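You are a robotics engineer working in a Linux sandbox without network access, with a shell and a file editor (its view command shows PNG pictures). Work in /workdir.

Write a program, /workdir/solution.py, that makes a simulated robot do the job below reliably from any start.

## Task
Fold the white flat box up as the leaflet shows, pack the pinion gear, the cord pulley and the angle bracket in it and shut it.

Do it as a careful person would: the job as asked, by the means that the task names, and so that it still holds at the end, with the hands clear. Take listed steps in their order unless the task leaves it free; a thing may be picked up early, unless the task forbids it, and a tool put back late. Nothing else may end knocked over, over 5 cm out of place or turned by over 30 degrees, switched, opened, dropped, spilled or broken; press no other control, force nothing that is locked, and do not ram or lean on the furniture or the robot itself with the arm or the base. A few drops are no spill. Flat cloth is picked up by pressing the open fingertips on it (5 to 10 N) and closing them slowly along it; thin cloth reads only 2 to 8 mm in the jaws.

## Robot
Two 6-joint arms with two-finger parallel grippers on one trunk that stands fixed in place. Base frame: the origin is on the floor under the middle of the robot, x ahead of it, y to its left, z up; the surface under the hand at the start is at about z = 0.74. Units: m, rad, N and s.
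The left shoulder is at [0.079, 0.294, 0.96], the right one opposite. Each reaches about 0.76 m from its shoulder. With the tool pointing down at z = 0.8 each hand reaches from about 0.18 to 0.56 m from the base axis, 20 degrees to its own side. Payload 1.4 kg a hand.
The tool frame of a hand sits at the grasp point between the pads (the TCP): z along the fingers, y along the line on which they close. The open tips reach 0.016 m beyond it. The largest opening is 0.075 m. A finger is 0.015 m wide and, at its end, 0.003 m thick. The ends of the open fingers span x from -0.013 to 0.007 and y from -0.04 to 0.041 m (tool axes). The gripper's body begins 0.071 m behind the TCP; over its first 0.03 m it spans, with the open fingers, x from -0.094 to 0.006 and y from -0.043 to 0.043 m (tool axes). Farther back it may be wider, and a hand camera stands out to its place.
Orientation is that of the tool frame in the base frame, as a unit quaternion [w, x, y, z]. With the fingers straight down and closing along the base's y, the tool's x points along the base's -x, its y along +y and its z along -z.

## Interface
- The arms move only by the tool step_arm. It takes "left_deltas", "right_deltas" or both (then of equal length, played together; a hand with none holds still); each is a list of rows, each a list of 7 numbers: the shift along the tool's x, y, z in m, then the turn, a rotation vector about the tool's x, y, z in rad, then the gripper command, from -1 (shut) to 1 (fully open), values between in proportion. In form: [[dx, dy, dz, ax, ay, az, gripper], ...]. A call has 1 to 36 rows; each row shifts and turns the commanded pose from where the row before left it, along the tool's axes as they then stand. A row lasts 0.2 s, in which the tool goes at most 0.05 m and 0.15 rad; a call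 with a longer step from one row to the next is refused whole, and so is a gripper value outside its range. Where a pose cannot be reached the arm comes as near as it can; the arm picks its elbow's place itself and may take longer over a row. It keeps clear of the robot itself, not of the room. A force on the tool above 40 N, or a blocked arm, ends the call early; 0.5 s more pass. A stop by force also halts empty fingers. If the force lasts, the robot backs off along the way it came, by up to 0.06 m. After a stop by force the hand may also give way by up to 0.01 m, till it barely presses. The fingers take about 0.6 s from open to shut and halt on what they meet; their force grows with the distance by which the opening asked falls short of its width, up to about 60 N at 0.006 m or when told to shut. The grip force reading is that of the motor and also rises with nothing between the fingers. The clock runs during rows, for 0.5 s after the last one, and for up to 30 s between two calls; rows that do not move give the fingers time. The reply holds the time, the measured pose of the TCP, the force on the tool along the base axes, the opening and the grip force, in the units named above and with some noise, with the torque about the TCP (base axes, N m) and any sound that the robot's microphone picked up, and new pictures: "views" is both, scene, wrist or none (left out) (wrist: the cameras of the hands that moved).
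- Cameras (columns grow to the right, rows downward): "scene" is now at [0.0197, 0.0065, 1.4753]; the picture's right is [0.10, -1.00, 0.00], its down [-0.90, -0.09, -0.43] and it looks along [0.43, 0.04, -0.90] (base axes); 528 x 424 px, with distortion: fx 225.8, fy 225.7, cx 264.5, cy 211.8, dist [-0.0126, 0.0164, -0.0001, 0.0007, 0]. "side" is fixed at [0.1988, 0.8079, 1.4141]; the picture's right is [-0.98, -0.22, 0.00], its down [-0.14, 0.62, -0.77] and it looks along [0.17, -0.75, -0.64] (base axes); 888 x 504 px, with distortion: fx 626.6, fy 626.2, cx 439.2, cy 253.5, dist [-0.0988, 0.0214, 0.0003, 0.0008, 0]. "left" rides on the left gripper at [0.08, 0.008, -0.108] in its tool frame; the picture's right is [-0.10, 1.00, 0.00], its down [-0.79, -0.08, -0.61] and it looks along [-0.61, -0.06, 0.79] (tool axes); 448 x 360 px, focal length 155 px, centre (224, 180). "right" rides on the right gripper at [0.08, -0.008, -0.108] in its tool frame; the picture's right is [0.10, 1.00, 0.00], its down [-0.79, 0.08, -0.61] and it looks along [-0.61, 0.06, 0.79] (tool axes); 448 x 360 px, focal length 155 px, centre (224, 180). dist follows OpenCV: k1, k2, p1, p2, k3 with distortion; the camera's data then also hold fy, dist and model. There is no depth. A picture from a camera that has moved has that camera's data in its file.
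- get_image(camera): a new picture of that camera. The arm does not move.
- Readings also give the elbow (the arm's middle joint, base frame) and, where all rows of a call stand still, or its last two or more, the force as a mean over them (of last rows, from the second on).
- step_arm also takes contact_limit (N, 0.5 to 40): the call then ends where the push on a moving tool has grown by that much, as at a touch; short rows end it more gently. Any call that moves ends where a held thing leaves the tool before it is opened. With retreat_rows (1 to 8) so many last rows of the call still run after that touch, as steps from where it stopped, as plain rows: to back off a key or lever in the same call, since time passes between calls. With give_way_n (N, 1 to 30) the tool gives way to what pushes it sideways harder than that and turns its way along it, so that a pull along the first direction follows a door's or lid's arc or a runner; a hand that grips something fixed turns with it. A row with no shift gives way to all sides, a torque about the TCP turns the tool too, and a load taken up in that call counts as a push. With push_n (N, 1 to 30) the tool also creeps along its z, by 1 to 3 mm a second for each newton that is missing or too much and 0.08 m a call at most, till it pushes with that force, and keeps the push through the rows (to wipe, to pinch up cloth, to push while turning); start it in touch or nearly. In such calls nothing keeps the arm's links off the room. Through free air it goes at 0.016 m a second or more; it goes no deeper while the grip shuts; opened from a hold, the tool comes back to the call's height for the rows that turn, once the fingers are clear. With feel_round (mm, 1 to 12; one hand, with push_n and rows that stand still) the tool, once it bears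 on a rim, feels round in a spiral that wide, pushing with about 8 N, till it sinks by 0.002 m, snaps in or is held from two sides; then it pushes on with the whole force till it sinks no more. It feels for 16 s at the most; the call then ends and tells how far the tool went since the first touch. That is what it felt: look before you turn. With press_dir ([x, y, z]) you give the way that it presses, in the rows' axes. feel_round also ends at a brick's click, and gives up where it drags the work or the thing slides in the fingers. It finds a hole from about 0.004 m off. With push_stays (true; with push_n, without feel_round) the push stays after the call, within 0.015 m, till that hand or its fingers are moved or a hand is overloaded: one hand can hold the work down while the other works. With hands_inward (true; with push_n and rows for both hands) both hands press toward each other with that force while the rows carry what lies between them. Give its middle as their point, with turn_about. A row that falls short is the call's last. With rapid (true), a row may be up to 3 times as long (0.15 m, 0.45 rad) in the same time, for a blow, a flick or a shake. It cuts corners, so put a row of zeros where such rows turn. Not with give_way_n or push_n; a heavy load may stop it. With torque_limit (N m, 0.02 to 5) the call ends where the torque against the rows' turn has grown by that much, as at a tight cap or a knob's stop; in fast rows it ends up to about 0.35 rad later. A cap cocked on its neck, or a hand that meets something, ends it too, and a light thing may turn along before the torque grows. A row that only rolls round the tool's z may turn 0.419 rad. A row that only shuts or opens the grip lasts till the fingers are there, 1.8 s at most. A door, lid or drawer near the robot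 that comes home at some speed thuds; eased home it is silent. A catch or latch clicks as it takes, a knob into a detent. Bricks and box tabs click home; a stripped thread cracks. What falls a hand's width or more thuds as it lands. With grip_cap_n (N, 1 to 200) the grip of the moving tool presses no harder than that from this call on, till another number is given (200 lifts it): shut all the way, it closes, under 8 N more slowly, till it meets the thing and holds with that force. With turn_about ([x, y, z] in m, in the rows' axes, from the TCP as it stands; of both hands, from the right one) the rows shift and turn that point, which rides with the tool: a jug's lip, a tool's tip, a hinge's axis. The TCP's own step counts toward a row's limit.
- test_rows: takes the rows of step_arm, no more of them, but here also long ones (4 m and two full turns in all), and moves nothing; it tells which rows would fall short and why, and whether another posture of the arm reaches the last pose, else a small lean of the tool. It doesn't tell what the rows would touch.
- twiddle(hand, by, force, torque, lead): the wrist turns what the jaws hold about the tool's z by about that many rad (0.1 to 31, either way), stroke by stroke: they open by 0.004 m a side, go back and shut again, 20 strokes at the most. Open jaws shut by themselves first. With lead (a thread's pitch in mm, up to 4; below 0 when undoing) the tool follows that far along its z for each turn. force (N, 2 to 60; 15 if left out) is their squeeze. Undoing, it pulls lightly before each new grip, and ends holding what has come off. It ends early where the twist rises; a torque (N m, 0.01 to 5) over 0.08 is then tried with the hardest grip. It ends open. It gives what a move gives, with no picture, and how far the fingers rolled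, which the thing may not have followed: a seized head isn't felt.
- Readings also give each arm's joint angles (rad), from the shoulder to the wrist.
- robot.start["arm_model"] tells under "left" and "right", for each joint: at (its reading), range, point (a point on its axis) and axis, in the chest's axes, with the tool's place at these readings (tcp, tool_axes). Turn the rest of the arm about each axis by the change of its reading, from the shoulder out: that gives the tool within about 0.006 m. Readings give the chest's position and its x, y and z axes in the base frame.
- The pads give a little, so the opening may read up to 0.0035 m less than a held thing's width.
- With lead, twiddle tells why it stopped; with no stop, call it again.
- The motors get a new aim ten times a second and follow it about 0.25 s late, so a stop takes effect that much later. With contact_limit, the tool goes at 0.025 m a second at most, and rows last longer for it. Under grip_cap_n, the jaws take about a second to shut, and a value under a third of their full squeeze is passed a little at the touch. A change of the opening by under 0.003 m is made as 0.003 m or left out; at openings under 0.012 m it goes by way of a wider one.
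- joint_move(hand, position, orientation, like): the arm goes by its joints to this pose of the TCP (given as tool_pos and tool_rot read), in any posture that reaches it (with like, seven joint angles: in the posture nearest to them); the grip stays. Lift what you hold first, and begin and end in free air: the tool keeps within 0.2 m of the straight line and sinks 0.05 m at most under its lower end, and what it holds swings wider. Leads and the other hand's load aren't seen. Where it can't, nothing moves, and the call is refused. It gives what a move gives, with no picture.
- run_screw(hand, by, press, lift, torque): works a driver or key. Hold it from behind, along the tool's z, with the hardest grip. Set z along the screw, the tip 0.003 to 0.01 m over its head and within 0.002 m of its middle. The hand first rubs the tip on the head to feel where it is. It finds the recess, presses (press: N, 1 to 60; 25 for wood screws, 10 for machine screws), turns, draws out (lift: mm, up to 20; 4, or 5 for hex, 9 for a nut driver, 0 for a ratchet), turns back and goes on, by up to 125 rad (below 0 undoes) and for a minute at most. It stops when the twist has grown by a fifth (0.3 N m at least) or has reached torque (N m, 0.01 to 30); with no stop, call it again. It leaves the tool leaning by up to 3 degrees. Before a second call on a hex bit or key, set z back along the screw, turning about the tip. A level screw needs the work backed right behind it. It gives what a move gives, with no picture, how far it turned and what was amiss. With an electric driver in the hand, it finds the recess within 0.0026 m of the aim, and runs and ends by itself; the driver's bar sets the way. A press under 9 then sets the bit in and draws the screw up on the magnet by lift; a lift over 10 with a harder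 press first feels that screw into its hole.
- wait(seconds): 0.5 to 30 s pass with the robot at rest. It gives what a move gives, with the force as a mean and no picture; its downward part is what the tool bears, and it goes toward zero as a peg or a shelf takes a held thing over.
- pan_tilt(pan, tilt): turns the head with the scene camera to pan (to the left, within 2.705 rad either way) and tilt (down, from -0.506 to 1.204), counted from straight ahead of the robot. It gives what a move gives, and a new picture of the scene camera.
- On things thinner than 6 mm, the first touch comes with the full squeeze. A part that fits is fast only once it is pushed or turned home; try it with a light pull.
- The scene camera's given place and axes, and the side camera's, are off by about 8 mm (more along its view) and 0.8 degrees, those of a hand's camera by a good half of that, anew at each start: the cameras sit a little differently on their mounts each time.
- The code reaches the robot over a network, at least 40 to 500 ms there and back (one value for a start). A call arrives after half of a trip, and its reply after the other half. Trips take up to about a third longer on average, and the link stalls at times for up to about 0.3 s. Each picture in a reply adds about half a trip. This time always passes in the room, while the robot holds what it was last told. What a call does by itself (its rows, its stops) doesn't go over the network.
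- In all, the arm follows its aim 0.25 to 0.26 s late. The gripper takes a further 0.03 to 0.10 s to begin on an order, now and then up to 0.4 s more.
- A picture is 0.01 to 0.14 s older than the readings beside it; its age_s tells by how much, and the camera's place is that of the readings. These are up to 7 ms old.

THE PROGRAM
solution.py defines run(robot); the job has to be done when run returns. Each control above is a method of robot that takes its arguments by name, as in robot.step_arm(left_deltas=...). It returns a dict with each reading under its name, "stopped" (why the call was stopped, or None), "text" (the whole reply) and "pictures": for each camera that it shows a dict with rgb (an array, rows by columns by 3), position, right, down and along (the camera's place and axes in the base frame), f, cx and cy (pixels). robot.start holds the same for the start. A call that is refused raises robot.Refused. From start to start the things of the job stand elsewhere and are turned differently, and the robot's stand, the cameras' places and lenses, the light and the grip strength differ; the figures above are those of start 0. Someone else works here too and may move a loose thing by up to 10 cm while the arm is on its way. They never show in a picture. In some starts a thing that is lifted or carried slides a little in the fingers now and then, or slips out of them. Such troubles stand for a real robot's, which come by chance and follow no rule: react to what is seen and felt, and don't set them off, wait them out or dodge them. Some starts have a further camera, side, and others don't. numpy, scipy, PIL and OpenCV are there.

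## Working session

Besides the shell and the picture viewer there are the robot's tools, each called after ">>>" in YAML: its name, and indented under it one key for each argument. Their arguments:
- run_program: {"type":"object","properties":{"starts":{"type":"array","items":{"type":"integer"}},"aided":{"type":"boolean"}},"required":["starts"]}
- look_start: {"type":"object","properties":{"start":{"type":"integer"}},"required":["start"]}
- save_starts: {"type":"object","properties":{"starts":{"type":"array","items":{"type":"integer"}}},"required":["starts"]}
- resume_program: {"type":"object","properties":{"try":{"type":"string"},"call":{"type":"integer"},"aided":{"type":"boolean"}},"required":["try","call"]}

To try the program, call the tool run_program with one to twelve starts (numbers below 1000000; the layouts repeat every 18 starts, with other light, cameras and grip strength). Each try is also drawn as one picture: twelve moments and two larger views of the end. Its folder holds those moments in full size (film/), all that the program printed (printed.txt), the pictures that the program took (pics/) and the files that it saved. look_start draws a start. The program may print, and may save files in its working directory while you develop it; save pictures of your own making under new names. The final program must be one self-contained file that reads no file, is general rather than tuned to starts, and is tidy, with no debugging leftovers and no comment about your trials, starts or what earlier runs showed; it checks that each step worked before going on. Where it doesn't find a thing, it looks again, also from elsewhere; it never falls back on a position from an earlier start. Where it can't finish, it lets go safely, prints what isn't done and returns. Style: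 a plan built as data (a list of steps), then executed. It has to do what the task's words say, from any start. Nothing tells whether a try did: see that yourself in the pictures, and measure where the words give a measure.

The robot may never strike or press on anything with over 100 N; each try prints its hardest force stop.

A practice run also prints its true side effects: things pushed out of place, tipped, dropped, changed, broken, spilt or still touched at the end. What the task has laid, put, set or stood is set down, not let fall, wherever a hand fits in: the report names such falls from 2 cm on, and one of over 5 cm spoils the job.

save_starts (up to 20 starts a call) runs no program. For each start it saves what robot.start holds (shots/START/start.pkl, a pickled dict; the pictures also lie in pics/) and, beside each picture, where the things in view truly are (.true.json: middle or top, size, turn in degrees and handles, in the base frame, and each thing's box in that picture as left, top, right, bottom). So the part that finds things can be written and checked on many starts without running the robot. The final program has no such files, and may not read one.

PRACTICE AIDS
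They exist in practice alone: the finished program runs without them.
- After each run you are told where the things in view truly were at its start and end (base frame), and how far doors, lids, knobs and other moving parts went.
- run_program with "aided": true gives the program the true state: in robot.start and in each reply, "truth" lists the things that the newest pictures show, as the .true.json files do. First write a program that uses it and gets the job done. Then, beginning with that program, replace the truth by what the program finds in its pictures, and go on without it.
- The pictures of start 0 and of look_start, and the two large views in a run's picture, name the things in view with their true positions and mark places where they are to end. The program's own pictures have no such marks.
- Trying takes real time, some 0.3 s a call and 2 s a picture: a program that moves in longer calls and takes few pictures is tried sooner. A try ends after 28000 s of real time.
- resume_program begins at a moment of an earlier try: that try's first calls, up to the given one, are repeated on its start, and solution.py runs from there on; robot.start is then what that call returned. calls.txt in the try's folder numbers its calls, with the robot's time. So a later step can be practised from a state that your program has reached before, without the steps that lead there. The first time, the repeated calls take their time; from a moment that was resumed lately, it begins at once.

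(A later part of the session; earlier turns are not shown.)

```bash
cd /workdir; cat src/f_job.py src/b_box.py src/j_plan.py
```

```text
# ---------------------------------------------------------------- the robot at the box

FACING = (0.358, 0.0, SQUARE)
SIDEWAYS = (0.37, -0.03, 0.0)
CARD = 3
PLATFORM = np.array(block(np.linspace(0.08, 0.16, 9), np.arange(-0.5, 0.5, 0.008), np.linspace(0.8, 0.855, 6)))
LOOKOUTS = [(0.36, 0.16, 0), (0.3, 0.15, 70), (0.42, 0.38, -30)]
SIGHTS = [((20, 30, 113), upright(30)), ((75, 30, 76), upright(0, 35)), ((50, 0, 75), upright(80, 0, -20)),
          ((30, 40, 64), upright(20, 0, 5)), ((60, 20, 74), upright(10, 15, -10))]


def home(hand):
    return Aim([0.3, -0.29 * SIGN[hand], 0.93], about_z(SQUARE) @ upright(), free=True)


class Job(Rig):
    """The arms, with what is known of the box and the parts and of what the hands hold."""

    def __init__(self, robot):
        super().__init__(robot)
        self.eye = Tracker(self)
        self.parts = {}
        self.picked = None
        self.clasped = None

    def at(self, place, axes, grip, force=(0, 0, 0), spot=TIP, side=1, pose=None, **more):
        """An aim given in the box frame; side -1 mirrors it to the box's left half."""
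        origin, frame = box_frame(self.eye.pose if pose is None else pose)
        frame, mirror = frame * [side, 1, 1], np.array([1, side, 1])
        return Aim(origin + frame @ place * MM, frame @ axes * mirror, grip * MM, frame @ force, spot * mirror, **more)

    def on(self, panel, angles, place, axes, *rest, **more):
        """An aim given on the flat blank and carried along with a panel."""
        turn, shift = fold(panel, angles)
        return self.at(turn @ place + shift, turn @ axes, *rest, **more)

    def in_box(self, point):
        origin, frame = box_frame(self.eye.pose)
        return (point - origin) @ frame / MM

    def tipped(self, aim, v, degrees):
        """An aim carried round a line on the table that runs along u; positive lifts the lid's end."""
        origin, frame = box_frame(self.eye.pose)
        pivot, turn = origin + frame[:, 1] * v * MM, rotation(frame[:, 0] * math.radians(degrees))
        return aim.but(place=pivot + turn @ (aim.place - pivot), axes=turn @ aim.axes)

    def rise(self, hand, height=0.075):
        aim = self.arms[hand].aim
        return aim.eased(UP * max(0, TABLE + height - aim.place[2]))

    def over(self, hand, aim, height=0.075):
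        """Up from where the hand is, and across to above an aim."""
        return [self.rise(hand, height), aim.eased(UP * max(0, TABLE + height - aim.place[2])).but(free=True)]

    def away(self, *hands):
        ways = {hand: [self.rise(hand), home(hand)] for hand in hands or HANDS
                if norm(self.arms[hand].aim.place - home(hand).place) > 0.02}
        if ways:
            self.move(ways, speed=0.03)

    def glance(self, camera, slid=0.003):
        """Fits the box, which may have slid by so much, to a new picture; returns whether it was there."""
        self.eye.loosen(slid)
        return self.eye.follow(camera, *self.eye.view(camera))

    def look(self, camera, slid=0.003):
        if not self.glance(camera, slid) and not self.glance('scene', slid):
            raise Trouble('the box is not as it should be')

    def stands(self, hinge, least):
        """Whether a hinge has been seen to stand at this angle or more."""
        return self.eye.angle(hinge) >= least and self.eye.spread(hinge) < 7

    def check(self, hinge, least):
        if not self.stands(hinge, least):
            raise Trouble(f'the {hinge} stands at {self.eye.angle(hinge):.0f} degrees')

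    def check_grip(self, hand, thing, least=1, most=4.5):
        if not least <= self.arms[hand].width / MM <= most:
            raise Trouble(f'the {hand} hand does not have the {thing}')

    def vantages(self):
        """Cameras to search with, round after round; the hands go elsewhere between the rounds."""
        self.away()
        yield 'scene', *HANDS
        for x, y, face in LOOKOUTS:
            self.move({hand: Aim([x, -y * SIGN[hand], 0.95], about_z(SQUARE + face * SIGN[hand]) @ upright(), free=True)
                       for hand in HANDS})
            yield 'scene', *HANDS


def find_box(job):
    for cameras in job.vantages():
        for camera in cameras:
            if job.eye.locate(camera, *job.eye.view(camera), range(-180, 180, 6), (0.37, 0), 0.24):
                return
    raise Trouble('the box is not to be seen')


def find_box_again(job, slid):
    """Looks for the box from the head, near where it should be and then anywhere."""
    job.away()
    job.eye.loosen(slid)
    view, picture = job.eye.view('scene')
    x, y, yaw = job.eye.pose
    if not (job.eye.follow('scene', view, picture, needed=0.75)
            or job.eye.locate('scene', view, picture, yaw + np.arange(-60, 61, 6), (x, y), 0.14)):
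        find_box(job)


def calibrate(job, sights):
    """Learns each arm's errors from pictures of the blank, which must lie still meanwhile."""
    eye = job.eye
    x, y, _ = eye.pose
    known, seen = (eye.state.copy(), eye.doubt.copy()), dict.fromkeys(HANDS, 0)
    for hand in HANDS:
        stand = (np.clip(x, 0.33, 0.36), SIGN[hand] * np.clip(SIGN[hand] * y, -0.07, 0.01), SQUARE)
        for place, axes in sights:
            job.move({hand: job.at(place, axes, OPEN / MM, side=SIGN[hand], pose=stand, free=True),
                      OTHER[hand]: home(OTHER[hand])}, rest=2)
            view, picture = eye.view(hand)
            eye.sight_fingertips(hand, view)
            seen[hand] += eye.follow(hand, view, picture)
    job.away()
    if min(seen.values()) < len(sights) - 1 or not job.glance('scene', 0):
        eye.adopt(*known)
        raise Trouble('the pictures of the blank do not agree')


# ---------------------------------------------------------------- moving the box

def pivot_of(pose):
    """The point on the table about which the box is turned."""
    return np.array(pose[:2]) + 0.048 * about_z(pose[2])[:2, 1]


def azimuth(hand, x, y):
    return math.degrees(math.atan2(y + 0.3 * SIGN[hand], x - 0.06))


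def drag(job, goal):
    """Slides the flat blank toward a pose under two fingertips, which go farther since they slip."""
    def aim(hand, share):
        turn = 1.15 * np.clip(wrap(goal[2] - start[2]), -40, 40) * (share - 0.5)
        middle = pivot_of(start) + 1.15 * share * (pivot_of(goal) - pivot_of(start))
        x, y = middle - 0.08 * SIGN[hand] * about_z(turn)[:2, 1]
        outward = about_z(azimuth(hand, x, y))
        tilt = np.interp(math.hypot(x - 0.06, y + 0.3 * SIGN[hand]), [0.42, 0.56], [0, 32])
        axes = about_z(SQUARE + turn) @ upright(0, 4 * SIGN[hand], np.interp(x, [0.27, 0.33], [14, 0]))
        return Aim([x, y, TABLE + CARD * MM], outward @ about_y(-tilt) @ outward.T @ axes, 0)

    start = job.eye.pose
    job.move({hand: job.over(hand, aim(hand, 0), 0.06) for hand in HANDS})
    job.look('right')
    start = job.eye.pose
    job.move({hand: aim(hand, 0).but(force=-7 * UP).landing() for hand in HANDS})
    ways = {}
    for hand in HANDS:
        job.eye.feel(hand, CARD * MM)
        way = aim(hand, 1).place - aim(hand, 0).place
        force = 2.2 * way / (norm(way) + 0.003) - 4 * UP
        ways[hand] = [aim(hand, share).but(force=force) for share in np.linspace(0, 1, 5)]
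        ways[hand] += [None, aim(hand, 1).but(force=-3 * UP)]
    job.move(ways, speed=0.014)
    yaw = start[2] + np.clip(wrap(goal[2] - start[2]), -40, 40)
    job.eye.expect_at((*(pivot_of(goal) - pivot_of((0, 0, yaw))), yaw))
    find_box_again(job, 0.012)


def side_pinch(job, hand, v, grip=0, u=106, pose=None):
    """The jaws astride a standing side, v mm from its middle."""
    toward = np.sign(v)
    axes = pointing((-cos(25), toward * sin(25), 0), (0, toward, 0))
    return job.on('right side', {'right side': 91}, (u, abs(v), 0), axes, grip, side=SIGN[hand], pose=pose)


def take_side(job, hand, v):
    job.move({hand: [job.rise(hand), side_pinch(job, hand, v, 32, 150).but(free=True)]})
    job.look(hand)
    job.move({hand: side_pinch(job, hand, v, 32)})
    job.move({hand: [side_pinch(job, hand, v, 12), side_pinch(job, hand, v), None]}, rest=2)
    job.check_grip(hand, f'{hand} side')


def carry(job, goal):
    """Slides the box to a pose by its right side."""
    job.away('left')
    take_side(job, 'right', 15)
    start = job.eye.pose
    turn, poses = wrap(goal[2] - start[2]), []
    for share in np.linspace(0, 1, 7)[1:]:
        yaw, bow = start[2] + turn * share, [0.015 * sin(180 * share) * abs(turn) / 90, 0]
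        middle = pivot_of(start) + (pivot_of(goal) - pivot_of(start)) * share - bow
        poses.append((*(middle - pivot_of((0, 0, yaw))), yaw))
    job.move({'right': [side_pinch(job, 'right', 15, pose=pose) for pose in poses]}, turn=0.1, rest=2)
    job.eye.expect_at(goal)
    job.move({'right': [side_pinch(job, 'right', 15, 25), None, side_pinch(job, 'right', 15, 25, 150)]})
    job.look('right')


def bring(job, goal, near, turned):
    """Moves the box until it lies within so many m and degrees of a pose."""
    for _ in range(7):
        pose = job.eye.pose
        if norm(pose[:2] - goal[:2]) < near and abs(wrap(pose[2] - goal[2])) < turned:
            return
        if job.eye.angle('right side') > 60:
            carry(job, goal)
        else:
            drag(job, goal)
    raise Trouble('the box does not come to its place')


def hold(job, hand, place, axes, push, side=1, look=True):
    """Pins the box to the table with shut fingertips; returns the aim that does so."""
    def aim():
        return job.at((*place, CARD), axes, 0, -push * UP, side=side)

    job.move({hand: job.over(hand, aim())})
    if look:
        job.look(hand, 0.008)
    job.move({hand: aim().landing()})
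    job.eye.feel(hand, CARD * MM)
    return job.arms[hand].aim


def braced(held, aims, share):
    """The holding hand's aims, pushing back against a share of what the other hand pushes."""
    return [held.but(force=held.force - share * aim.force * [1, 1, 0]) for aim in aims]


# ---------------------------------------------------------------- the box

HALF_CARD = 1.4
Panel = namedtuple('Panel', 'parent hinge outward corners')


def cut_pattern():
    """The blank's panels, each with the one it hangs on, a point of its hinge and its outline."""
    def whole(half):
        return half + [(-u, v) for u, v in half[::-1]]

    tabbed = [(30, -140), (31, -143), (64, -143), (65, -140), (81, -140), (83.5, -106.5)]
    panels = {
        'base': Panel(None, (0, 0), (0, 0), whole([(86.5, -62.5), (86.5, 62.5)])),
        'front wall': Panel('base', (0, -62.5), (0, -1), whole([(87, -100), (87, -62.5)])),
        'wall top': Panel('front wall', (0, -100), (0, -1), whole([(83.5, -106.5), (83.5, -100)])),
        'inner wall': Panel('wall top', (0, -106.5), (0, -1), whole(tabbed)),
        'back wall': Panel('base', (0, 62.5), (0, 1), whole([(87, 62.5), (87, 100)])),
        'lid': Panel('back wall', (0, 100), (0, 1), whole([(83, 100), (83, 216)])),
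        'lid flap': Panel('lid', (0, 216), (0, 1), whole([(78, 216), (66, 244.5)]))}
    side = [(86.5, -59.5), (124, -59.5), (124, 59.5), (86.5, 59.5)]
    ear = [(90, 59.5), (121.5, 59.5), (121.5, 86), (112, 105), (90, 105)]
    wing = [(82, 107), (95, 113.5), (104.5, 125.5), (111, 139), (111, 197.5), (82, 208)]
    for half, k in SIGN.items():
        panels[f'{half} side'] = Panel('base', (86.5 * k, 0), (k, 0), [(k * u, v) for u, v in side][::k])
        panels[f'{half} lid wing'] = Panel('lid', (82 * k, 0), (k, 0), [(k * u, v) for u, v in wing][::k])
        for end, j in (('back', 1), ('front', -1)):
            corners = [(k * u, j * v) for u, v in ear][::k * j]
            panels[f'{half} {end} ear'] = Panel(f'{half} side', (0, 59.5 * j), (0, j), corners)
    return panels


PANELS = cut_pattern()
NAMES = list(PANELS)
HINGES = NAMES[1:]


def hinge_axis(name):
    du, dv = PANELS[name].outward
    return np.array([dv, -du, 0.0])


def fold(name, angles):
    """Turn and shift that take a panel's points on the flat blank to the box frame."""
    panel = PANELS[name]
    if panel.parent is None:
        return np.eye(3), HALF_CARD * UP
    turn, shift = fold(panel.parent, angles)
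    bend = rotation(math.radians(angles.get(name, 0)) * hinge_axis(name))
    hinge = np.array([*panel.hinge, 0.0])
    return turn @ bend, shift + turn @ (hinge - bend @ hinge)


def lineage(name):
    return [name] + lineage(PANELS[name].parent) if name else []


class Blank:
    """The flat blank as a map of its panels, 2 cells a mm, and as points along their edges."""

    def __init__(self):
        self.cells = np.zeros((1040, 1040), np.uint8)
        points, outward, owner = [], [], []
        for i, panel in enumerate(PANELS.values()):
            corners = np.array(panel.corners, float)
            cv2.fillPoly(self.cells, [np.int32(corners * 2 + 520)], i + 1)
            for a, b in zip(corners, np.roll(corners, -1, 0)):
                along, count = unit(b - a), int((norm(b - a) - 3) / 4)
                for k in range(count):
                    points.append([*((a + b) / 2 + along * 4 * (k - (count - 1) / 2)), 0])
                    outward.append([along[1], -along[0], 0])
                    owner.append(i)
        self.points, self.outward, self.owner = np.array(points), np.array(outward), np.array(owner)
        beyond = self.panel_at(self.points + 1.5 * self.outward)
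        self.carries = np.array([[hinge in lineage(name) for hinge in HINGES] for name in NAMES])
        self.creased = np.array([j >= 0 and (PANELS[NAMES[i]].parent == NAMES[j] or PANELS[NAMES[j]].parent == NAMES[i])
                                 for i, j in zip(self.owner, beyond)])

    def panel_at(self, flat):
        cell = np.clip(flat[..., :2] * 2 + 520.5, 0, 1039).astype(int)
        return self.cells[cell[..., 1], cell[..., 0]].astype(int) - 1


BLANK = Blank()


class Shape:
    """The box as it lies in the room, for a pose and its hinge angles."""

    def __init__(self, pose, angles):
        self.origin, axes = box_frame(pose)
        folds = [fold(name, angles) for name in NAMES]
        self.turn = np.array([axes @ turn for turn, _ in folds])
        self.shift = np.array([self.origin + axes @ shift * MM for _, shift in folds])

    def outlines(self):
        return [np.array(panel.corners) * MM @ turn[:, :2].T + shift
                for panel, turn, shift in zip(PANELS.values(), self.turn, self.shift)]

    def edges(self):
        """The edge points, with their outward directions and their panels' normals."""
        turn = self.turn[BLANK.owner]
        points = np.einsum('nij,nj->ni', turn, BLANK.points * MM) + self.shift[BLANK.owner]
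        return points, np.einsum('nij,nj->ni', turn, BLANK.outward), turn[:, :, 2]

    def first_hit(self, eye, points):
        """How far behind each point the ray from the eye first meets card; inf where it does not."""
        rays = points - eye
        start = np.einsum('pi,pij->pj', eye - self.shift, self.turn)[:, None]
        way = rays @ self.turn
        share = -start[..., 2] / np.where(abs(way[..., 2]) < 1e-9, 1e-9, way[..., 2])
        met = BLANK.panel_at((start + share[..., None] * way) / MM) == np.arange(len(NAMES))[:, None]
        return (np.where(met & (share > 0), share, np.inf).min(0) - 1) * norm(rays, axis=1)

    def in_slot(self, points):
        u, v, _ = ((points - self.origin) @ self.turn[0] / MM).T
        return (abs(abs(u) - 47.5) < 21) & (abs(v + 54.8) < 5)

    def rates(self, points, owner, directions):
        """How far points move along directions per unit of x, y, yaw and each hinge angle."""
        turn, shift = self.turn[1:], self.shift[1:]
        axes = np.array([t @ hinge_axis(name) for t, name in zip(turn, HINGES)])
        pivots = shift + np.array([t[:, :2] @ PANELS[name].hinge for t, name in zip(turn, HINGES)]) * MM
        bends = cross(points, directions) @ axes.T - directions @ cross(axes, pivots).T
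        yaw = cross(points - self.origin, directions)[:, 2]
        return np.c_[directions[:, :2], np.radians(yaw), np.radians(bends) * BLANK.carries[owner]]


# ---------------------------------------------------------------- the plan

Step = namedtuple('Step', 'text skill arguments hinges', defaults=((), ()))
FRONT = ('front wall', 'wall top', 'inner wall')
PLAN = [
    Step('find the flat box', find_box),
    Step("learn the arms' errors", calibrate, (SIGHTS[:3],)),
    Step('set the pinion gear aside', park, ('pinion gear',)),
    Step('set the cord pulley aside', park, ('cord pulley',)),
    Step('set the angle bracket aside', park, ('angle bracket',)),
    Step('bring the box before the robot', bring, (FACING, 0.02, 6)),
    Step("refine the arms' errors", calibrate, (SIGHTS[2:],)),
    Step('stand the right side up', stand_side, ('right',), ('right side',)),
    Step('stand the left side up', stand_side, ('left',), ('left side',)),
    Step('turn the right ears in', fold_ears, ('right',), ('right back ear', 'right front ear')),
    Step('turn the left ears in', fold_ears, ('left',), ('left back ear', 'left front ear')),
    Step("crease the front wall's top", crease_top, (), ('wall top',)),
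    Step("crease the front wall's foot", crease_foot, (), FRONT[:2]),
    Step('roll the front over the ears', roll_front, (), FRONT),
    Step('press the tabs into their slots', seat_tabs, (), FRONT),
    Step('pack the pinion gear', pack, ('pinion gear',)),
    Step('pack the cord pulley', pack, ('cord pulley',)),
    Step('pack the angle bracket', pack, ('angle bracket',)),
    Step('see that all parts are in the box', check_contents),
    Step('raise the back', raise_back, (), ('back wall',)),
    Step("fold the lid's right wing in", fold_wing, ('right', 25, (0.36, -0.09, 25)), ('right lid wing',)),
    Step("fold the lid's left wing in", fold_wing, ('left', 20, (0.47, -0.09, 10)), ('left lid wing',)),
    Step("fold the lid's flap in", fold_flap, ((0.39, -0.1, -30),), ('lid flap',)),
    Step('shut the lid', shut_lid, ((0.37, -0.02, 0),)),
]
TRIES = 4


def withdraw(job, hand):
    """Opens a hand's jaws and draws it back along its fingers."""
    arm = job.arms[hand]
    loose = arm.aim.eased().but(grip=min(OPEN, arm.width + 0.016))
    back = [loose.moved(-depth * loose.axes[:, 2], grip=OPEN) for depth in (0.02, 0.045) if loose.place[2] < 0.92]
    job.move({hand: [arm.aim.eased(), loose, loose] + arm.reachable(back)}, cap=200)


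def let_go(job):
    """Puts back what is carried and takes the hands home; the one that pins the box goes last."""
    grasp = job.picked
    if grasp and job.arms[grasp.hand].width > 0.012:
        job.move({grasp.hand: [job.rise(grasp.hand, CARRYING + 0.002), grasp.aim(CARRYING)]})
        set_down(job, grasp)
    job.picked = job.clasped = None
    for hand in sorted(HANDS[::-1], key=lambda hand: -job.arms[hand].aim.force[2]):
        with contextlib.suppress(Trouble):
            withdraw(job, hand)
    for hand in sorted(HANDS, key=lambda hand: -job.arms[hand].aim.place[2]):
        with contextlib.suppress(Trouble):
            job.away(hand)
    job.away()


def recover(job, step):
    """Lets go and looks afresh at the box, above all at the hinges that the step works."""
    let_go(job)
    job.parts = {}
    if step.skill is shut_lid:
        find_lid(job)
    elif step.skill is not find_box:
        job.eye.expect({hinge: job.eye.angle(hinge) for hinge in step.hinges}, 40)
        find_box_again(job, 0.01)


def attempt(job, step):
    for tried in range(TRIES):
        try:
            if tried:
                recover(job, step)
            step.skill(job, *step.arguments)
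            return True
        except (Trouble, job.robot.Refused) as trouble:
            print(f'Could not {step.text}: {trouble}')
    return False


def execute(job, steps):
    for i, step in enumerate(steps):
        if not attempt(job, step):
            print('Not done: ' + '; '.join(left.text for left in steps[i:]) + '.')
            try:
                let_go(job)
            except (Trouble, job.robot.Refused) as trouble:
                print(f'Could not take the hands clear: {trouble}')
            return
    print('The box is folded, packed and shut.')


def run(robot):
    execute(Job(robot), PLAN)
```

```bash
cd /workdir; cat src/d_eye.py; cat src/z_dev.py
```

```text
# ---------------------------------------------------------------- seeing the box

WORK_AREA = np.array([[0.24, -0.45], [0.60, 0.45]])
Edges = namedtuple('Edges', 'rates offsets weights expected owner')


def pick_up(image, pixels):
    """An image's values at sub-pixel places, given as rows by columns by 2."""
    return cv2.remap(image, np.float32(pixels - 0.5), None, cv2.INTER_LINEAR, borderMode=cv2.BORDER_CONSTANT)


def table_grid(xs, ys, cell):
    x, y = np.meshgrid(np.arange(*xs, cell), np.arange(*ys, cell), indexing='ij')
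    return np.stack([x, y, np.full_like(x, TABLE)], -1)


def robot_mask(camera, size, rig):
    """1 where neither arm can be in the picture."""
    mask = np.ones(size, np.float32)
    for arm in rig.arms.values():
        tcp, axes, joints, _ = arm.chain.frames(arm.true_joints())
        pieces = [piece @ axes.T + tcp for piece in hand_pieces(arm.width)]
        if norm(camera.position - tcp) < 0.15:
            pieces = pieces[:4]
        else:
            cube = np.array(block(*[(-0.035, 0.035)] * 3))
            pieces += [np.vstack([a + cube, b + cube]) for a, b in zip(joints, joints[1:])]
        for piece in pieces:
            piece = piece[camera.depth(piece) > 0.02]
            if len(piece) > 2:
                cv2.fillConvexPoly(mask, cv2.convexHull(np.int32(camera.project(piece))), 0)
    return cv2.erode(mask, np.ones((5, 5)), borderValue=0)


class View:
    """A picture, prepared for telling card from wood.

    pallor is the blue that is left once the wood's share of the red is taken off: it is
    near zero on wood and on cut edges, lit or not, and well above zero on the card's faces.
    """

    def __init__(self, rgb, camera, rig):
        self.rgb, self.camera = np.float32(rgb), camera
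        self.free = robot_mask(camera, rgb.shape[:2], rig)
        red, _, blue = cv2.split(self.rgb)
        spots = table_grid(*WORK_AREA.T, 0.01)
        reds, blues, free = pick_up(cv2.merge([red, blue, self.free]), camera.project(spots)).T
        wood = (free > 0.9) & (camera.depth(spots).T > 0.03) & (reds > 60) & (blues < 0.7 * reds)
        self.wood = np.median(blues[wood] / reds[wood]) if wood.sum() > 30 else 0.45
        self.shade = 0.7 * np.percentile(reds[wood], 70) if wood.sum() > 30 else 0
        pallor = (blue - self.wood * red) / (1 - self.wood)
        self.layers = cv2.merge([cv2.GaussianBlur(pallor, (0, 0), 0.5), cv2.GaussianBlur(red, (0, 0), 0.5), self.free])

    def cardness(self):
        """1 on what is coloured like card, -1 on wood, 0 on the rest."""
        pallor, red, free = cv2.split(self.layers)
        share = pallor / np.maximum(red, 1)
        return free * np.where(share < 0.35, -1.0 * (red > 50), 1.0 * (share < 1.4) * (pallor > 75))


def visible_edges(shape, camera, view):
    """The edge points that a picture should show, as a border against wood or as a dark line."""
    points, outward, normal = shape.edges()
    eye = camera.position
    sight = unit(points - eye)
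    across = cross(sight, cross(normal, outward))
    spread = norm(across, axis=1)
    across = unit(across) * np.where(dot(across, outward) < 0, -1, 1)[:, None]
    pixels = camera.project(points)
    keep = (camera.depth(points) > 0.04) & (spread > 0.25) & (pick_up(view.free, pixels[None])[0] > 0.9)
    points, outward, normal, sight, across, pixels, spread, owner, creased = (
        a[keep] for a in (points, outward, normal, sight, across, pixels, spread, BLANK.owner, BLANK.creased))
    step = camera.project(points + MM * across) - pixels
    scale = norm(step, axis=1)
    face = np.where(creased, HALF_CARD, -HALF_CARD * dot(normal, across) * np.sign(dot(normal, sight)))
    probes = [points + (k * (abs(face) + gap / scale) * MM)[:, None] * across for k, gap in ((0, 0), (-1, 2), (1, 1), (1, 4))]
    here, inside, *outside = shape.first_hit(eye, np.vstack(probes)).reshape(4, -1)
    outside = np.minimum(*outside)
    ground = camera.through(points, TABLE)[:, :2]
    on_wood = np.isinf(outside) & (abs(ground - WORK_AREA.mean(0)) < np.ptp(WORK_AREA, axis=0) / 2 + 0.03).all(1)
    shown = (here > -0.003) & np.isfinite(inside)
    border = shown & on_wood
    line = shown & ~on_wood & ~creased & (outside > 0.008) & (face * scale < -0.3)
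    keep = border | line
    points = points + (face * border * MM)[:, None] * across
    weight = np.minimum(1, 4 * scale * spread / 3) * np.where(creased, 0.5, 1)
    return [a[keep] for a in (points, across, step / scale[:, None], scale, border, -face * scale, weight, owner)]


def edge_offsets(view, pixels, directions, border, reach):
    """How far along each direction the nearest good edge of the expected kind lies; nan for none."""
    along = np.arange(-math.ceil(reach.max()) - 3.5, math.ceil(reach.max()) + 3.6, 0.5)
    pallor, red, free = cv2.split(pick_up(view.layers, pixels[:, None] + along[:, None] * directions[:, None]))

    def at(layer, shift):
        return layer[:, 7 + shift:layer.shape[1] - 7 + shift]

    inner, outer = at(pallor, -4), at(pallor, 4)
    fall = at(pallor, -1) - at(pallor, 1)
    is_border = ((inner > 0.5 * at(red, -4)) & (inner < 1.5 * at(red, -4)) & (inner > 35)
                 & (outer < 0.55 * inner) & (at(pallor, 6) < 0.5 * at(red, 6)) & (fall > 0.13 * inner))
    banks = np.minimum(np.maximum(at(pallor, -3), at(pallor, -6)), np.maximum(at(pallor, 3), at(pallor, 6)))
    floor = (at(pallor, -1) + at(pallor, 0) + at(pallor, 1)) / 3
    is_line = (banks > 35) & (floor < 0.75 * banks)
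    signal = np.where(border[:, None], fall, -floor)
    before, peak, after = signal[:, :-2], signal[:, 1:-1], signal[:, 2:]
    good = (np.where(border[:, None], is_border, is_line) & (at(free, -5) * at(free, 5) > 0.9))[:, 1:-1]
    offsets = along[8:-8] + 0.25 * (before - after) / np.minimum(before - 2 * peak + after, -1e-6)
    offsets[~(good & (peak >= before) & (peak > after)) | (abs(offsets) > reach[:, None])] = np.inf
    nearest = offsets[np.arange(len(offsets)), abs(offsets).argmin(1)]
    return np.where(np.isinf(nearest), np.nan, nearest)


def fingertip(rgb, guess):
    """The pixel of an open finger's very end, or None."""
    left, top = int(guess[0]) - 16, int(guess[1]) - 14
    patch = cv2.resize(np.float32(rgb[top:top + 36, left:left + 32].max(2)), None, fx=4, fy=4,
                       interpolation=cv2.INTER_CUBIC)
    dark, ground = np.percentile(patch[-24:], 15), np.median(patch[:16])
    for _ in range(2):
        labels = cv2.connectedComponents(np.uint8(patch < (dark + ground) / 2))[1]
        if not labels[-1].any() or ground < dark + 30:
            return None
        rows, columns = np.nonzero(labels == np.bincount(labels[-1][labels[-1] > 0]).argmax())
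        end, columns = rows.min(), columns[rows < rows.min() + 8]
        if end < 12 or np.ptp(columns) > 28:
            return None
        middle = int(columns.mean())
        ground = np.median(patch[end - 12:end - 6, max(0, middle - 8):middle + 8])
    return np.array([left + (columns.mean() + 0.5) / 4, top + end / 4])


class Tracker:
    """A Kalman filter over the box's pose and angles and the errors of the arms and cameras.

    The last seven values belong to one picture alone: a small shift and turn of its
    camera, and how far its blur moves the borders outward.
    """
    SLOTS = {'left': slice(0, 18), 'right': slice(18, 36), 'scene': slice(36, 42)}
    POSE, BOX, PICTURE = slice(42, 45), slice(42, 59), slice(59, 66)
    ARM_DOUBT = np.r_[[0.02, 0.035, 0.035], [0.045] * 3, [0.006, 0.004, 0.007], [0.01] * 3, np.radians([0.01, 0.04, 0.05, 0.3, 0.5, 0.01])]

    def __init__(self, rig):
        self.rig = rig
        self.state = np.zeros(66)
        self.doubt = np.diag(np.r_[self.ARM_DOUBT, self.ARM_DOUBT, [0.008] * 3, [0.012] * 3,
                                   0.03, 0.03, 5, [0.2] * len(HINGES), [1] * 7] ** 2)
        for hand in HANDS:
            self.trust_readings(hand)

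    def trust_readings(self, hand):
        """A hand may be turned by degrees from its reading, but its tips are off by millimetres only."""
        arm = self.rig.arms[hand]
        joints, _ = arm.solve(Aim([0.33, -0.17 * SIGN[hand], TABLE], about_z(SQUARE) @ upright()))
        rates = arm.chain.jacobian(joints)[:3]
        rates, miss = np.c_[rates, np.zeros((3, 6)), rates * arm.chain.weight(joints)], -rates @ arm.slack(joints)
        self.measure(self.SLOTS[hand], rates, miss, 0.004)

    @property
    def pose(self):
        return self.state[self.POSE].copy()

    @staticmethod
    def slot(hinge):
        return Tracker.POSE.stop + HINGES.index(hinge)

    def angle(self, hinge):
        return self.state[self.slot(hinge)]

    def spread(self, hinge):
        return math.sqrt(self.doubt[self.slot(hinge), self.slot(hinge)])

    def shape(self, state=None):
        values = (self.state if state is None else state)[self.BOX]
        return Shape(values[:3], dict(zip(HINGES, values[3:])))

    def forget(self, slots, values, spreads):
        self.state[slots], self.doubt[slots, :], self.doubt[:, slots] = values, 0, 0
        self.doubt[slots, slots] = np.square(spreads)

    def expect(self, angles, spread):
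        """Hinges have been worked, and should now stand at about these angles."""
        self.forget([self.slot(hinge) for hinge in angles], list(angles.values()), spread)

    def expect_at(self, pose, spread=0.008):
        self.forget(np.r_[self.POSE], pose, [spread, spread, 500 * spread])

    def nudge(self, shift):
        self.state[self.POSE][:2] += shift

    def loosen(self, shift):
        """The box may have slid by about this much, and its folds may have given a little."""
        slots = np.r_[self.POSE]
        self.doubt[slots, slots] += np.square([shift, shift, 400 * shift])
        slots = [self.slot(hinge) for hinge in HINGES if abs(self.angle(hinge)) > 4 and self.spread(hinge) < 4]
        self.doubt[slots, slots] += (400 * shift) ** 2

    def adopt(self, state, doubt):
        self.state, self.doubt = state, (doubt + doubt.T) / 2
        for hand, arm in self.rig.arms.items():
            (tcp, axes) = arm.chain.pose(arm.wanted + arm.slack(arm.wanted))
            arm.errors = state[self.SLOTS[hand]].copy()
            new_tcp, new_axes = arm.chain.pose(arm.wanted + arm.slack(arm.wanted))
            shift = new_tcp - tcp + (new_axes - axes) @ arm.aim.spot
            arm.aim = arm.aim.moved(shift, axes=new_axes @ axes.T @ arm.aim.axes)

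    def measure(self, slots, rates, misses, noise):
        full = np.zeros((len(misses), len(self.state)))
        full[:, slots] = rates
        gain = self.doubt @ full.T @ np.linalg.inv(full @ self.doubt @ full.T + noise ** 2 * np.eye(len(misses)))
        self.adopt(self.state + gain @ misses, self.doubt - gain @ full @ self.doubt)

    def feel(self, hand, height):
        """A fingertip bears on something of this height; returns whether it is about there."""
        arm = self.rig.arms[hand]
        miss = TABLE + height - arm.true_place()[2]
        if abs(miss) < 0.007:
            self.drift(hand)
            self.measure(self.SLOTS[hand], arm.rates(arm.aim.spot)[2:3], [miss], 0.0006)
        return abs(miss) < 0.007

    def drift(self, hand):
        """Leaves room for those errors of an arm that change with its posture."""
        slots = np.r_[self.SLOTS[hand]][:6]
        self.doubt[slots, slots] += np.radians([0.02, 0.04, 0.04, 0.08, 0.08, 0.05]) ** 2

    def sight_fingertips(self, hand, view):
        """Ties a hand's camera to its open fingertips."""
        def seen_from(errors):
            spot, turn = MOUNT[hand]
            return Camera(view.camera.lens, spot + errors[6:9], rotation(errors[9:12]) @ turn).project(tips).ravel()

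        tips, errors = np.array([[5, -39.1, 16.5], [5, 39.1, 16.5]]) * MM, self.rig.arms[hand].errors
        guess = seen_from(errors)
        rates = np.array([seen_from(errors + step) - guess for step in 1e-5 * np.eye(18)]).T / 1e-5
        found = [fingertip(view.rgb, pixel) for pixel in guess.reshape(2, 2)]
        if all(pixel is not None for pixel in found):
            misses, slots = np.ravel(found) - guess, self.SLOTS[hand]
            if misses @ np.linalg.solve(rates @ self.doubt[slots, slots] @ rates.T + 0.4 * np.eye(4), misses) < 25:
                self.measure(slots, rates, misses, 0.45)

    def camera(self, name, picture):
        lens = {key: picture[key] for key in ('f', 'fy', 'cx', 'cy', 'dist') if key in picture}
        if name in HANDS:
            return self.rig.arms[name].camera(lens)
        given = Camera(lens, np.array(picture['position']), squared_up([picture[k] for k in ('right', 'down', 'along')]))
        return given.nudged(self.state[self.SLOTS[name]]), np.eye(6)

    def view(self, name):
        picture = self.rig.call('get_image', camera=name)['pictures'][name]
        return View(picture['rgb'], self.camera(name, picture)[0], self.rig), picture

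    def follow(self, name, view, picture, needed=0.55):
        """Fits the box to a picture; returns False, and learns nothing, if it is not there."""
        wobble = [0.0005] * 6
        if name in HANDS:
            self.drift(name)
            strain = 1 + norm(self.rig.arms[name].load()[3:]) / 0.4
            wobble = [0.0006 * strain] * 3 + [0.003 * strain] * 3
        self.forget(np.r_[self.PICTURE], 0, wobble + [0.25])
        fit = Fit(self, name, view, *self.camera(name, picture))
        state, doubt = fit.best([hinge for hinge in HINGES if self.spread(hinge) > 9])
        self.agreement = fit.agreement(state)
        if self.agreement[0] < 15 or self.agreement[0] < needed * self.agreement[1]:
            return False
        view.camera = fit.camera_for(state)
        self.adopt(state, doubt)
        return True

    def candidates(self, view, yaws, near, radius, angles):
        """The likeliest poses, with their scores, of the box within a radius of a place, from a top view of the table."""
        cell, half = 0.004, 75
        ground = table_grid(*((c - radius - half * cell, c + radius + half * cell) for c in near), cell)
        seen = pick_up(np.float32(view.cardness()), view.camera.project(ground))
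        state, found = self.state.copy(), []
        state[[self.slot(hinge) for hinge in angles]] = list(angles.values())
        for yaw in yaws:
            state[self.POSE] = *near, yaw
            stencil = np.zeros((2 * half + 1, 2 * half + 1), np.uint8)
            for outline in self.shape(state).outlines():
                shadow = (view.camera.through(outline, TABLE)[:, :2] - near) / cell + half
                cv2.fillPoly(stencil, [np.int32(shadow[:, ::-1] * 8)], 1, shift=3)
            stencil = 3.0 * stencil - 2.0 * cv2.dilate(stencil, np.ones((11, 11)))
            scores = cv2.matchTemplate(seen, np.float32(stencil), cv2.TM_CCORR)
            i, j = np.unravel_index(scores.argmax(), scores.shape)
            found.append((scores[i, j], *ground[i + half, j + half, :2], yaw))
        best = []
        for score, *pose in sorted(found, reverse=True):
            if all(abs(wrap(pose[2] - other[2])) > 15 for _, other, _ in best):
                best.append((score, pose, angles))
        return best

    def locate(self, name, view, picture, yaws, near, radius, stands=({},)):
        """Looks for the box afresh, with its hinges as in one of the stands; returns whether it was found."""
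        known, best, most = (self.state.copy(), self.doubt.copy()), None, 0
        guesses = [guess for angles in stands for guess in self.candidates(view, yaws, np.array(near), radius, angles)]
        for _, pose, angles in sorted(guesses, key=lambda guess: -guess[0])[:4]:
            self.expect_at(pose)
            self.expect(angles, 6)
            if self.follow(name, copy.copy(view), picture, needed=0.7) and 2 * self.agreement[0] - self.agreement[1] > most:
                best, most = (self.state, self.doubt), 2 * self.agreement[0] - self.agreement[1]
            self.adopt(known[0].copy(), known[1])
        self.adopt(*(best or known))
        return best is not None


class Fit:
    """The fit of the tracker's state to the card's edges in one picture."""

    def __init__(self, tracker, name, view, camera, camera_rates):
        self.tracker, self.view, self.camera = tracker, view, camera
        self.prior, self.doubt = tracker.state.copy(), tracker.doubt
        self.knowledge = np.linalg.inv(self.doubt)
        self.camera_rates = np.zeros((6, len(self.prior)))
        self.camera_rates[:, tracker.SLOTS[name]] = camera_rates
        self.camera_rates[:, -7:-1] = np.eye(6)
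        self.noise = 1.0 if name in HANDS else 0.6

    def camera_for(self, state):
        return self.camera.nudged(self.camera_rates @ (state - self.prior))

    def edges(self, state, reach):
        """The edges found within reach (px) of where a state puts them, and how they move with it.

        The line along a shaded wall's top may show only as the border of the card behind it.
        """
        shape, camera = self.tracker.shape(state), self.camera_for(state)
        points, across, directions, scale, border, half, weights, owner = visible_edges(shape, camera, self.view)
        if not len(points):
            return Edges(np.zeros((0, len(state))), *np.zeros((4, 0)))
        rates = -np.c_[across, cross(points - camera.position, across)] @ self.camera_rates
        rates[:, Tracker.BOX] = shape.rates(points, owner, across)
        rates *= (scale / MM)[:, None]
        rates[:, -1] = border
        reach = np.minimum(reach, 1.5 + 3 * np.sqrt(dot(rates @ self.doubt, rates)))
        pixels = camera.project(points) + state[-1] * border[:, None] * directions
        offsets = edge_offsets(self.view, pixels, directions, border, reach)
        shaded = ~border & np.isnan(offsets)
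        if shaded.any():
            rims = pixels + half[:, None] * directions
            offsets[shaded] = -edge_offsets(self.view, rims[shaded], -directions[shaded], shaded[shaded], reach[shaded])
        found = points + across * (np.nan_to_num(offsets) / scale * MM)[:, None]
        offsets[~border & shape.in_slot(camera.through(found, TABLE + 0.002))] = np.nan
        lit = pick_up(self.view.layers, (pixels - 2.5 * directions)[None])[0, :, 1] > self.view.shade
        return Edges(rates, offsets, weights, border & (lit | np.isfinite(offsets)), owner)

    def settle(self, state, reaches):
        """Moves a state onto the edges, looking less and less far for them."""
        for reach in reaches:
            edges = self.edges(state, reach)
            found = np.isfinite(edges.offsets)
            rates, offsets, step = edges.rates[found], edges.offsets[found], np.zeros(len(state))
            for tolerance in np.maximum(0.6 * self.noise, reach / np.array([2, 4, 6, 8])):
                weights = edges.weights[found] / (1 + ((offsets - rates @ step) / tolerance) ** 2)
                weights /= max(self.noise, reach / 5) ** 2
                knowledge = self.knowledge + rates.T @ (weights[:, None] * rates)
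                step = np.linalg.solve(knowledge, rates.T @ (weights * offsets) + self.knowledge @ (self.prior - state))
            state = state + step
        return state, np.linalg.inv(knowledge)

    def agreement(self, state):
        """How much of the border is found, and how much should be; in deep shade it need not be."""
        edges = self.edges(state, 1.5)
        return (edges.weights * edges.expected) @ np.isfinite(edges.offsets), edges.weights @ edges.expected

    def score(self, state, reach=1.5):
        edges = self.edges(state, reach)
        support = np.nan_to_num(1.4 - 0.5 * (edges.offsets / reach) ** 2) - 0.4
        return edges.weights @ support - (state - self.prior) @ self.knowledge @ (state - self.prior)

    def best(self, unsure):
        """The best state and its doubt; the unsure hinges are tried through their whole range."""
        state = max((self.settle(self.prior, reaches)[0] for reaches in ((24, 12, 6, 3), (5, 3))), key=self.score)
        for hinge in unsure:
            slot = self.tracker.slot(hinge)
            span = min(2.5 * self.tracker.spread(hinge), 110)
            trials = np.tile(state, (2 * int(span / 5) + 2, 1))
            trials[1:, slot] = self.prior[slot] + 5 * np.arange(-int(span / 5), int(span / 5) + 1)
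            state, _ = self.settle(max(trials, key=lambda trial: self.score(trial, 3)), (4,))
        return self.settle(state, (3, 2))




# ================================================================ development add-on
import sys, pickle, glob, os, time, traceback
np.set_printoptions(precision=1, suppress=True, linewidth=250)
class D: n = 0; T = {}; shown = {}; clock = 0; job = None; f = None
def log(*a):
    D.f = D.f or open('log.txt', 'w'); D.f.write(' '.join(map(str, a)) + '\n'); D.f.flush()
def short(n): return ''.join(w[0] for w in n.split())
def ints(v): return '[' + ' '.join(str(int(round(x))) for x in v) + ']'
_call = Rig.call
def call(s, control, **k):
    r = _call(s, control, **k); D.n += 1; D.clock = r.get('clock', D.clock)
    for t in r.get('truth') or []:
        if 'centre' in t: D.T[t['name'].replace('white flat box ', '')] = dict(t, at=D.n)
    extra = [l for l in r['text'].split('\n') if l and not l.startswith(('clock', 'left_', 'right_', 'chest', 'head', 'left joints', 'right joints', 'truth', 'stops so'))]
    if extra and control != 'get_image': log('   !!', D.n, [e[:150] for e in extra])
    return r
Rig.call = call
def force(a):
    J = a.chain.jacobian(a.joints, a.aim.spot)[:3]; w = 1 / (STIFFNESS * FRICTION)
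    return np.linalg.lstsq(J.T * w[:, None], w * STIFFNESS * (a.sent - a.joints), rcond=None)[0]
def truths():
    out = []
    for n, t in D.T.items():
        v = (f"{short(n)}={t['now']:.0f}" if n in HINGES else f"box{ints(np.array(t['centre'][:2]) * 1e3)}{t['yaw']:.0f}" + (f" t{t['tilt']}" if t['tilt'] else '') if n == 'white flat box'
             else f"{n.split()[1]}{ints(np.array(t['centre']) * 1e3)}" if n in PARTS else None)
        key = np.array([t['now']] if n in HINGES else [*np.array(t['centre']) * 1e3, t.get('yaw', 0) * (n not in PARTS)])
        if v and abs(key - D.shown.get(n, 0)).max() >= 1.5: out.append(v); D.shown[n] = key
    return ' '.join(out)
def caller():
    f = sys._getframe(2)
    while f.f_code.co_name in ('work', 'move', 'look', 'glance', 'both'): f = f.f_back
    return f.f_code.co_name
_move = Rig.move
def move(s, ways, *a, **k):
    _move(s, ways, *a, **k); who = caller()
    if who in SPY and D.T: s.call('get_image', camera=SPY[who] or next(iter(ways)))
    B = box_frame(s.eye.pose)[1]
    if who not in ('away', 'calibrate'):
        log(f'{D.n:3d} {who}', *[f"{h[0]}{ints(s.in_box(a.true_place()))}" + (f"F{ints(force(a) @ B)}" if a.aim.force.any() or abs(force(a)).max() > 4.5 else '') + f"w{a.width * 1e3:.1f}"
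                                 for h, a in s.arms.items() if h in ways], truths())
Rig.move = move
def frozen(job):
    return dict(state=job.eye.state.copy(), doubt=job.eye.doubt.copy(), parts={n: tuple(p) for n, p in job.parts.items()}, clasped=job.clasped, clicks=job.clicks,
                picked=job.picked and dict(job.picked.__dict__), n=D.n, T=dict(D.T), clock=D.clock,
                arms={h: copy.deepcopy({**a.__dict__, 'chain': a.chain.__dict__, 'aim': a.aim.__dict__}) for h, a in job.arms.items()})
def thawed(robot, d):
    job = Job.__new__(Job); job.robot = robot; job.arms = {}; job.clicks = d['clicks']; job.clasped = d['clasped']
    job.parts = {n: Sighting(*p) for n, p in d['parts'].items()}; job.picked = d['picked'] and Grasp(**d['picked'])
    for h, x in d['arms'].items():
        a = job.arms[h] = Arm.__new__(Arm); a.__dict__ = dict(x); a.chain = Chain.__new__(Chain); a.chain.__dict__ = x['chain']; a.aim = Aim(**x['aim'])
    job.eye = Tracker.__new__(Tracker); job.eye.rig = job; job.eye.state, job.eye.doubt = d['state'], d['doubt']; D.n, D.T, D.clock = d['n'], d['T'], d['clock']
    return job
_follow = Tracker.follow
def follow(s, name, view, picture, needed=0.55):
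    who = caller(); before = frozen(s.rig); unsure = [h for h in HINGES if s.spread(h) > 9]; p0 = s.pose; t0 = time.process_time()
    ok = _follow(s, name, view, picture, needed)
    if who == 'locate' and not ok: return ok
    pickle.dump(dict(before, cam=name, picture={k: v for k, v in picture.items() if k != 'rgb'}), open(f'{D.n:03d}.look', 'wb'))
    b = D.T.get('white flat box'); miss = ints((s.pose - [*b['centre'][:2], b['yaw']]) * [1e3, 1e3, 1]) if b else ints(s.pose * [1e3, 1e3, 1])
    hs = [f"{short(h)}~{s.angle(h):.0f}/{s.spread(h):.0f}" + (f"({D.T[h]['now']:.0f})" if h in D.T else '') for h in HINGES
          if h in unsure or (h in D.T and D.T[h]['at'] == D.n and abs(D.T[h]['now'] - s.angle(h)) > 5)]
    log(f'{D.n:3d}   see {name[0]} {"ok" if ok else "NO"} {s.agreement[0]:.0f}/{s.agreement[1]:.0f} d{ints((s.pose - p0) * [1e3, 1e3, 1])} e{miss}', *hs, truths())
    return ok
Tracker.follow = follow
_feel = Tracker.feel
def feel(s, hand, height):
    log('      dz', hand[0], round((TABLE + height - s.rig.arms[hand].true_place()[2]) * 1e3, 1)); return _feel(s, hand, height)
Tracker.feel = feel
_find = find_part
def find_part(name, view):
    seen = _find(name, view); t = D.T.get(name)
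    if seen or sys._getframe(1).f_code.co_name != 'survey':
        log('      part', name.split()[1], seen and f"{ints([seen.x * 1e3, seen.y * 1e3, seen.yaw])} m{seen.match:.2f}", t and ints([t['centre'][0] * 1e3, t['centre'][1] * 1e3, t['yaw']]))
    return seen
_attempt = attempt
def attempt(job, step):
    i = [s.text for s in PLAN].index(step.text); pickle.dump(dict(frozen(job), step=i), open(f'm{i:02d}.state', 'wb')); log(f'== {i} {step.text} (call {D.n}, {D.clock:.0f} s)')
    return _attempt(job, step)
_print = print
def print(*a): _print(f'[{D.n}]', *a); log('##', *a)
def run(robot):
    first = 0
    if robot.start['clock'] > 1:
        def far(d): return abs(d['clock'] - robot.start['clock']) * .01 + sum(norm(d['arms'][h]['joints'] - np.array(robot.start[f'{h}_joint angles'])[JOINTS]) for h in HANDS)
        d, fn = min(((pickle.load(open(fn, 'rb')), fn) for fn in glob.glob('/workdir/runs/*/m[0-9][0-9].state')), key=lambda x: (round(far(x[0]), 4), x[1], -x[0]['step']))
        job, first = thawed(robot, d), d['step']; log('resumed', fn, round(far(d), 3))
    else:
        job = Job(robot)
    execute(job, PLAN[first:STOP])
    if STOP: pickle.dump(dict(frozen(job), step=STOP), open(f'm{STOP:02d}.state', 'wb')); log(f'== {STOP} (call {D.n})')
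    if D.T: job.call('get_image', camera='scene')
    D.shown = {}; log('end', f'{D.clock:.0f} s', truths())
SPY = {}; STOP = None
```

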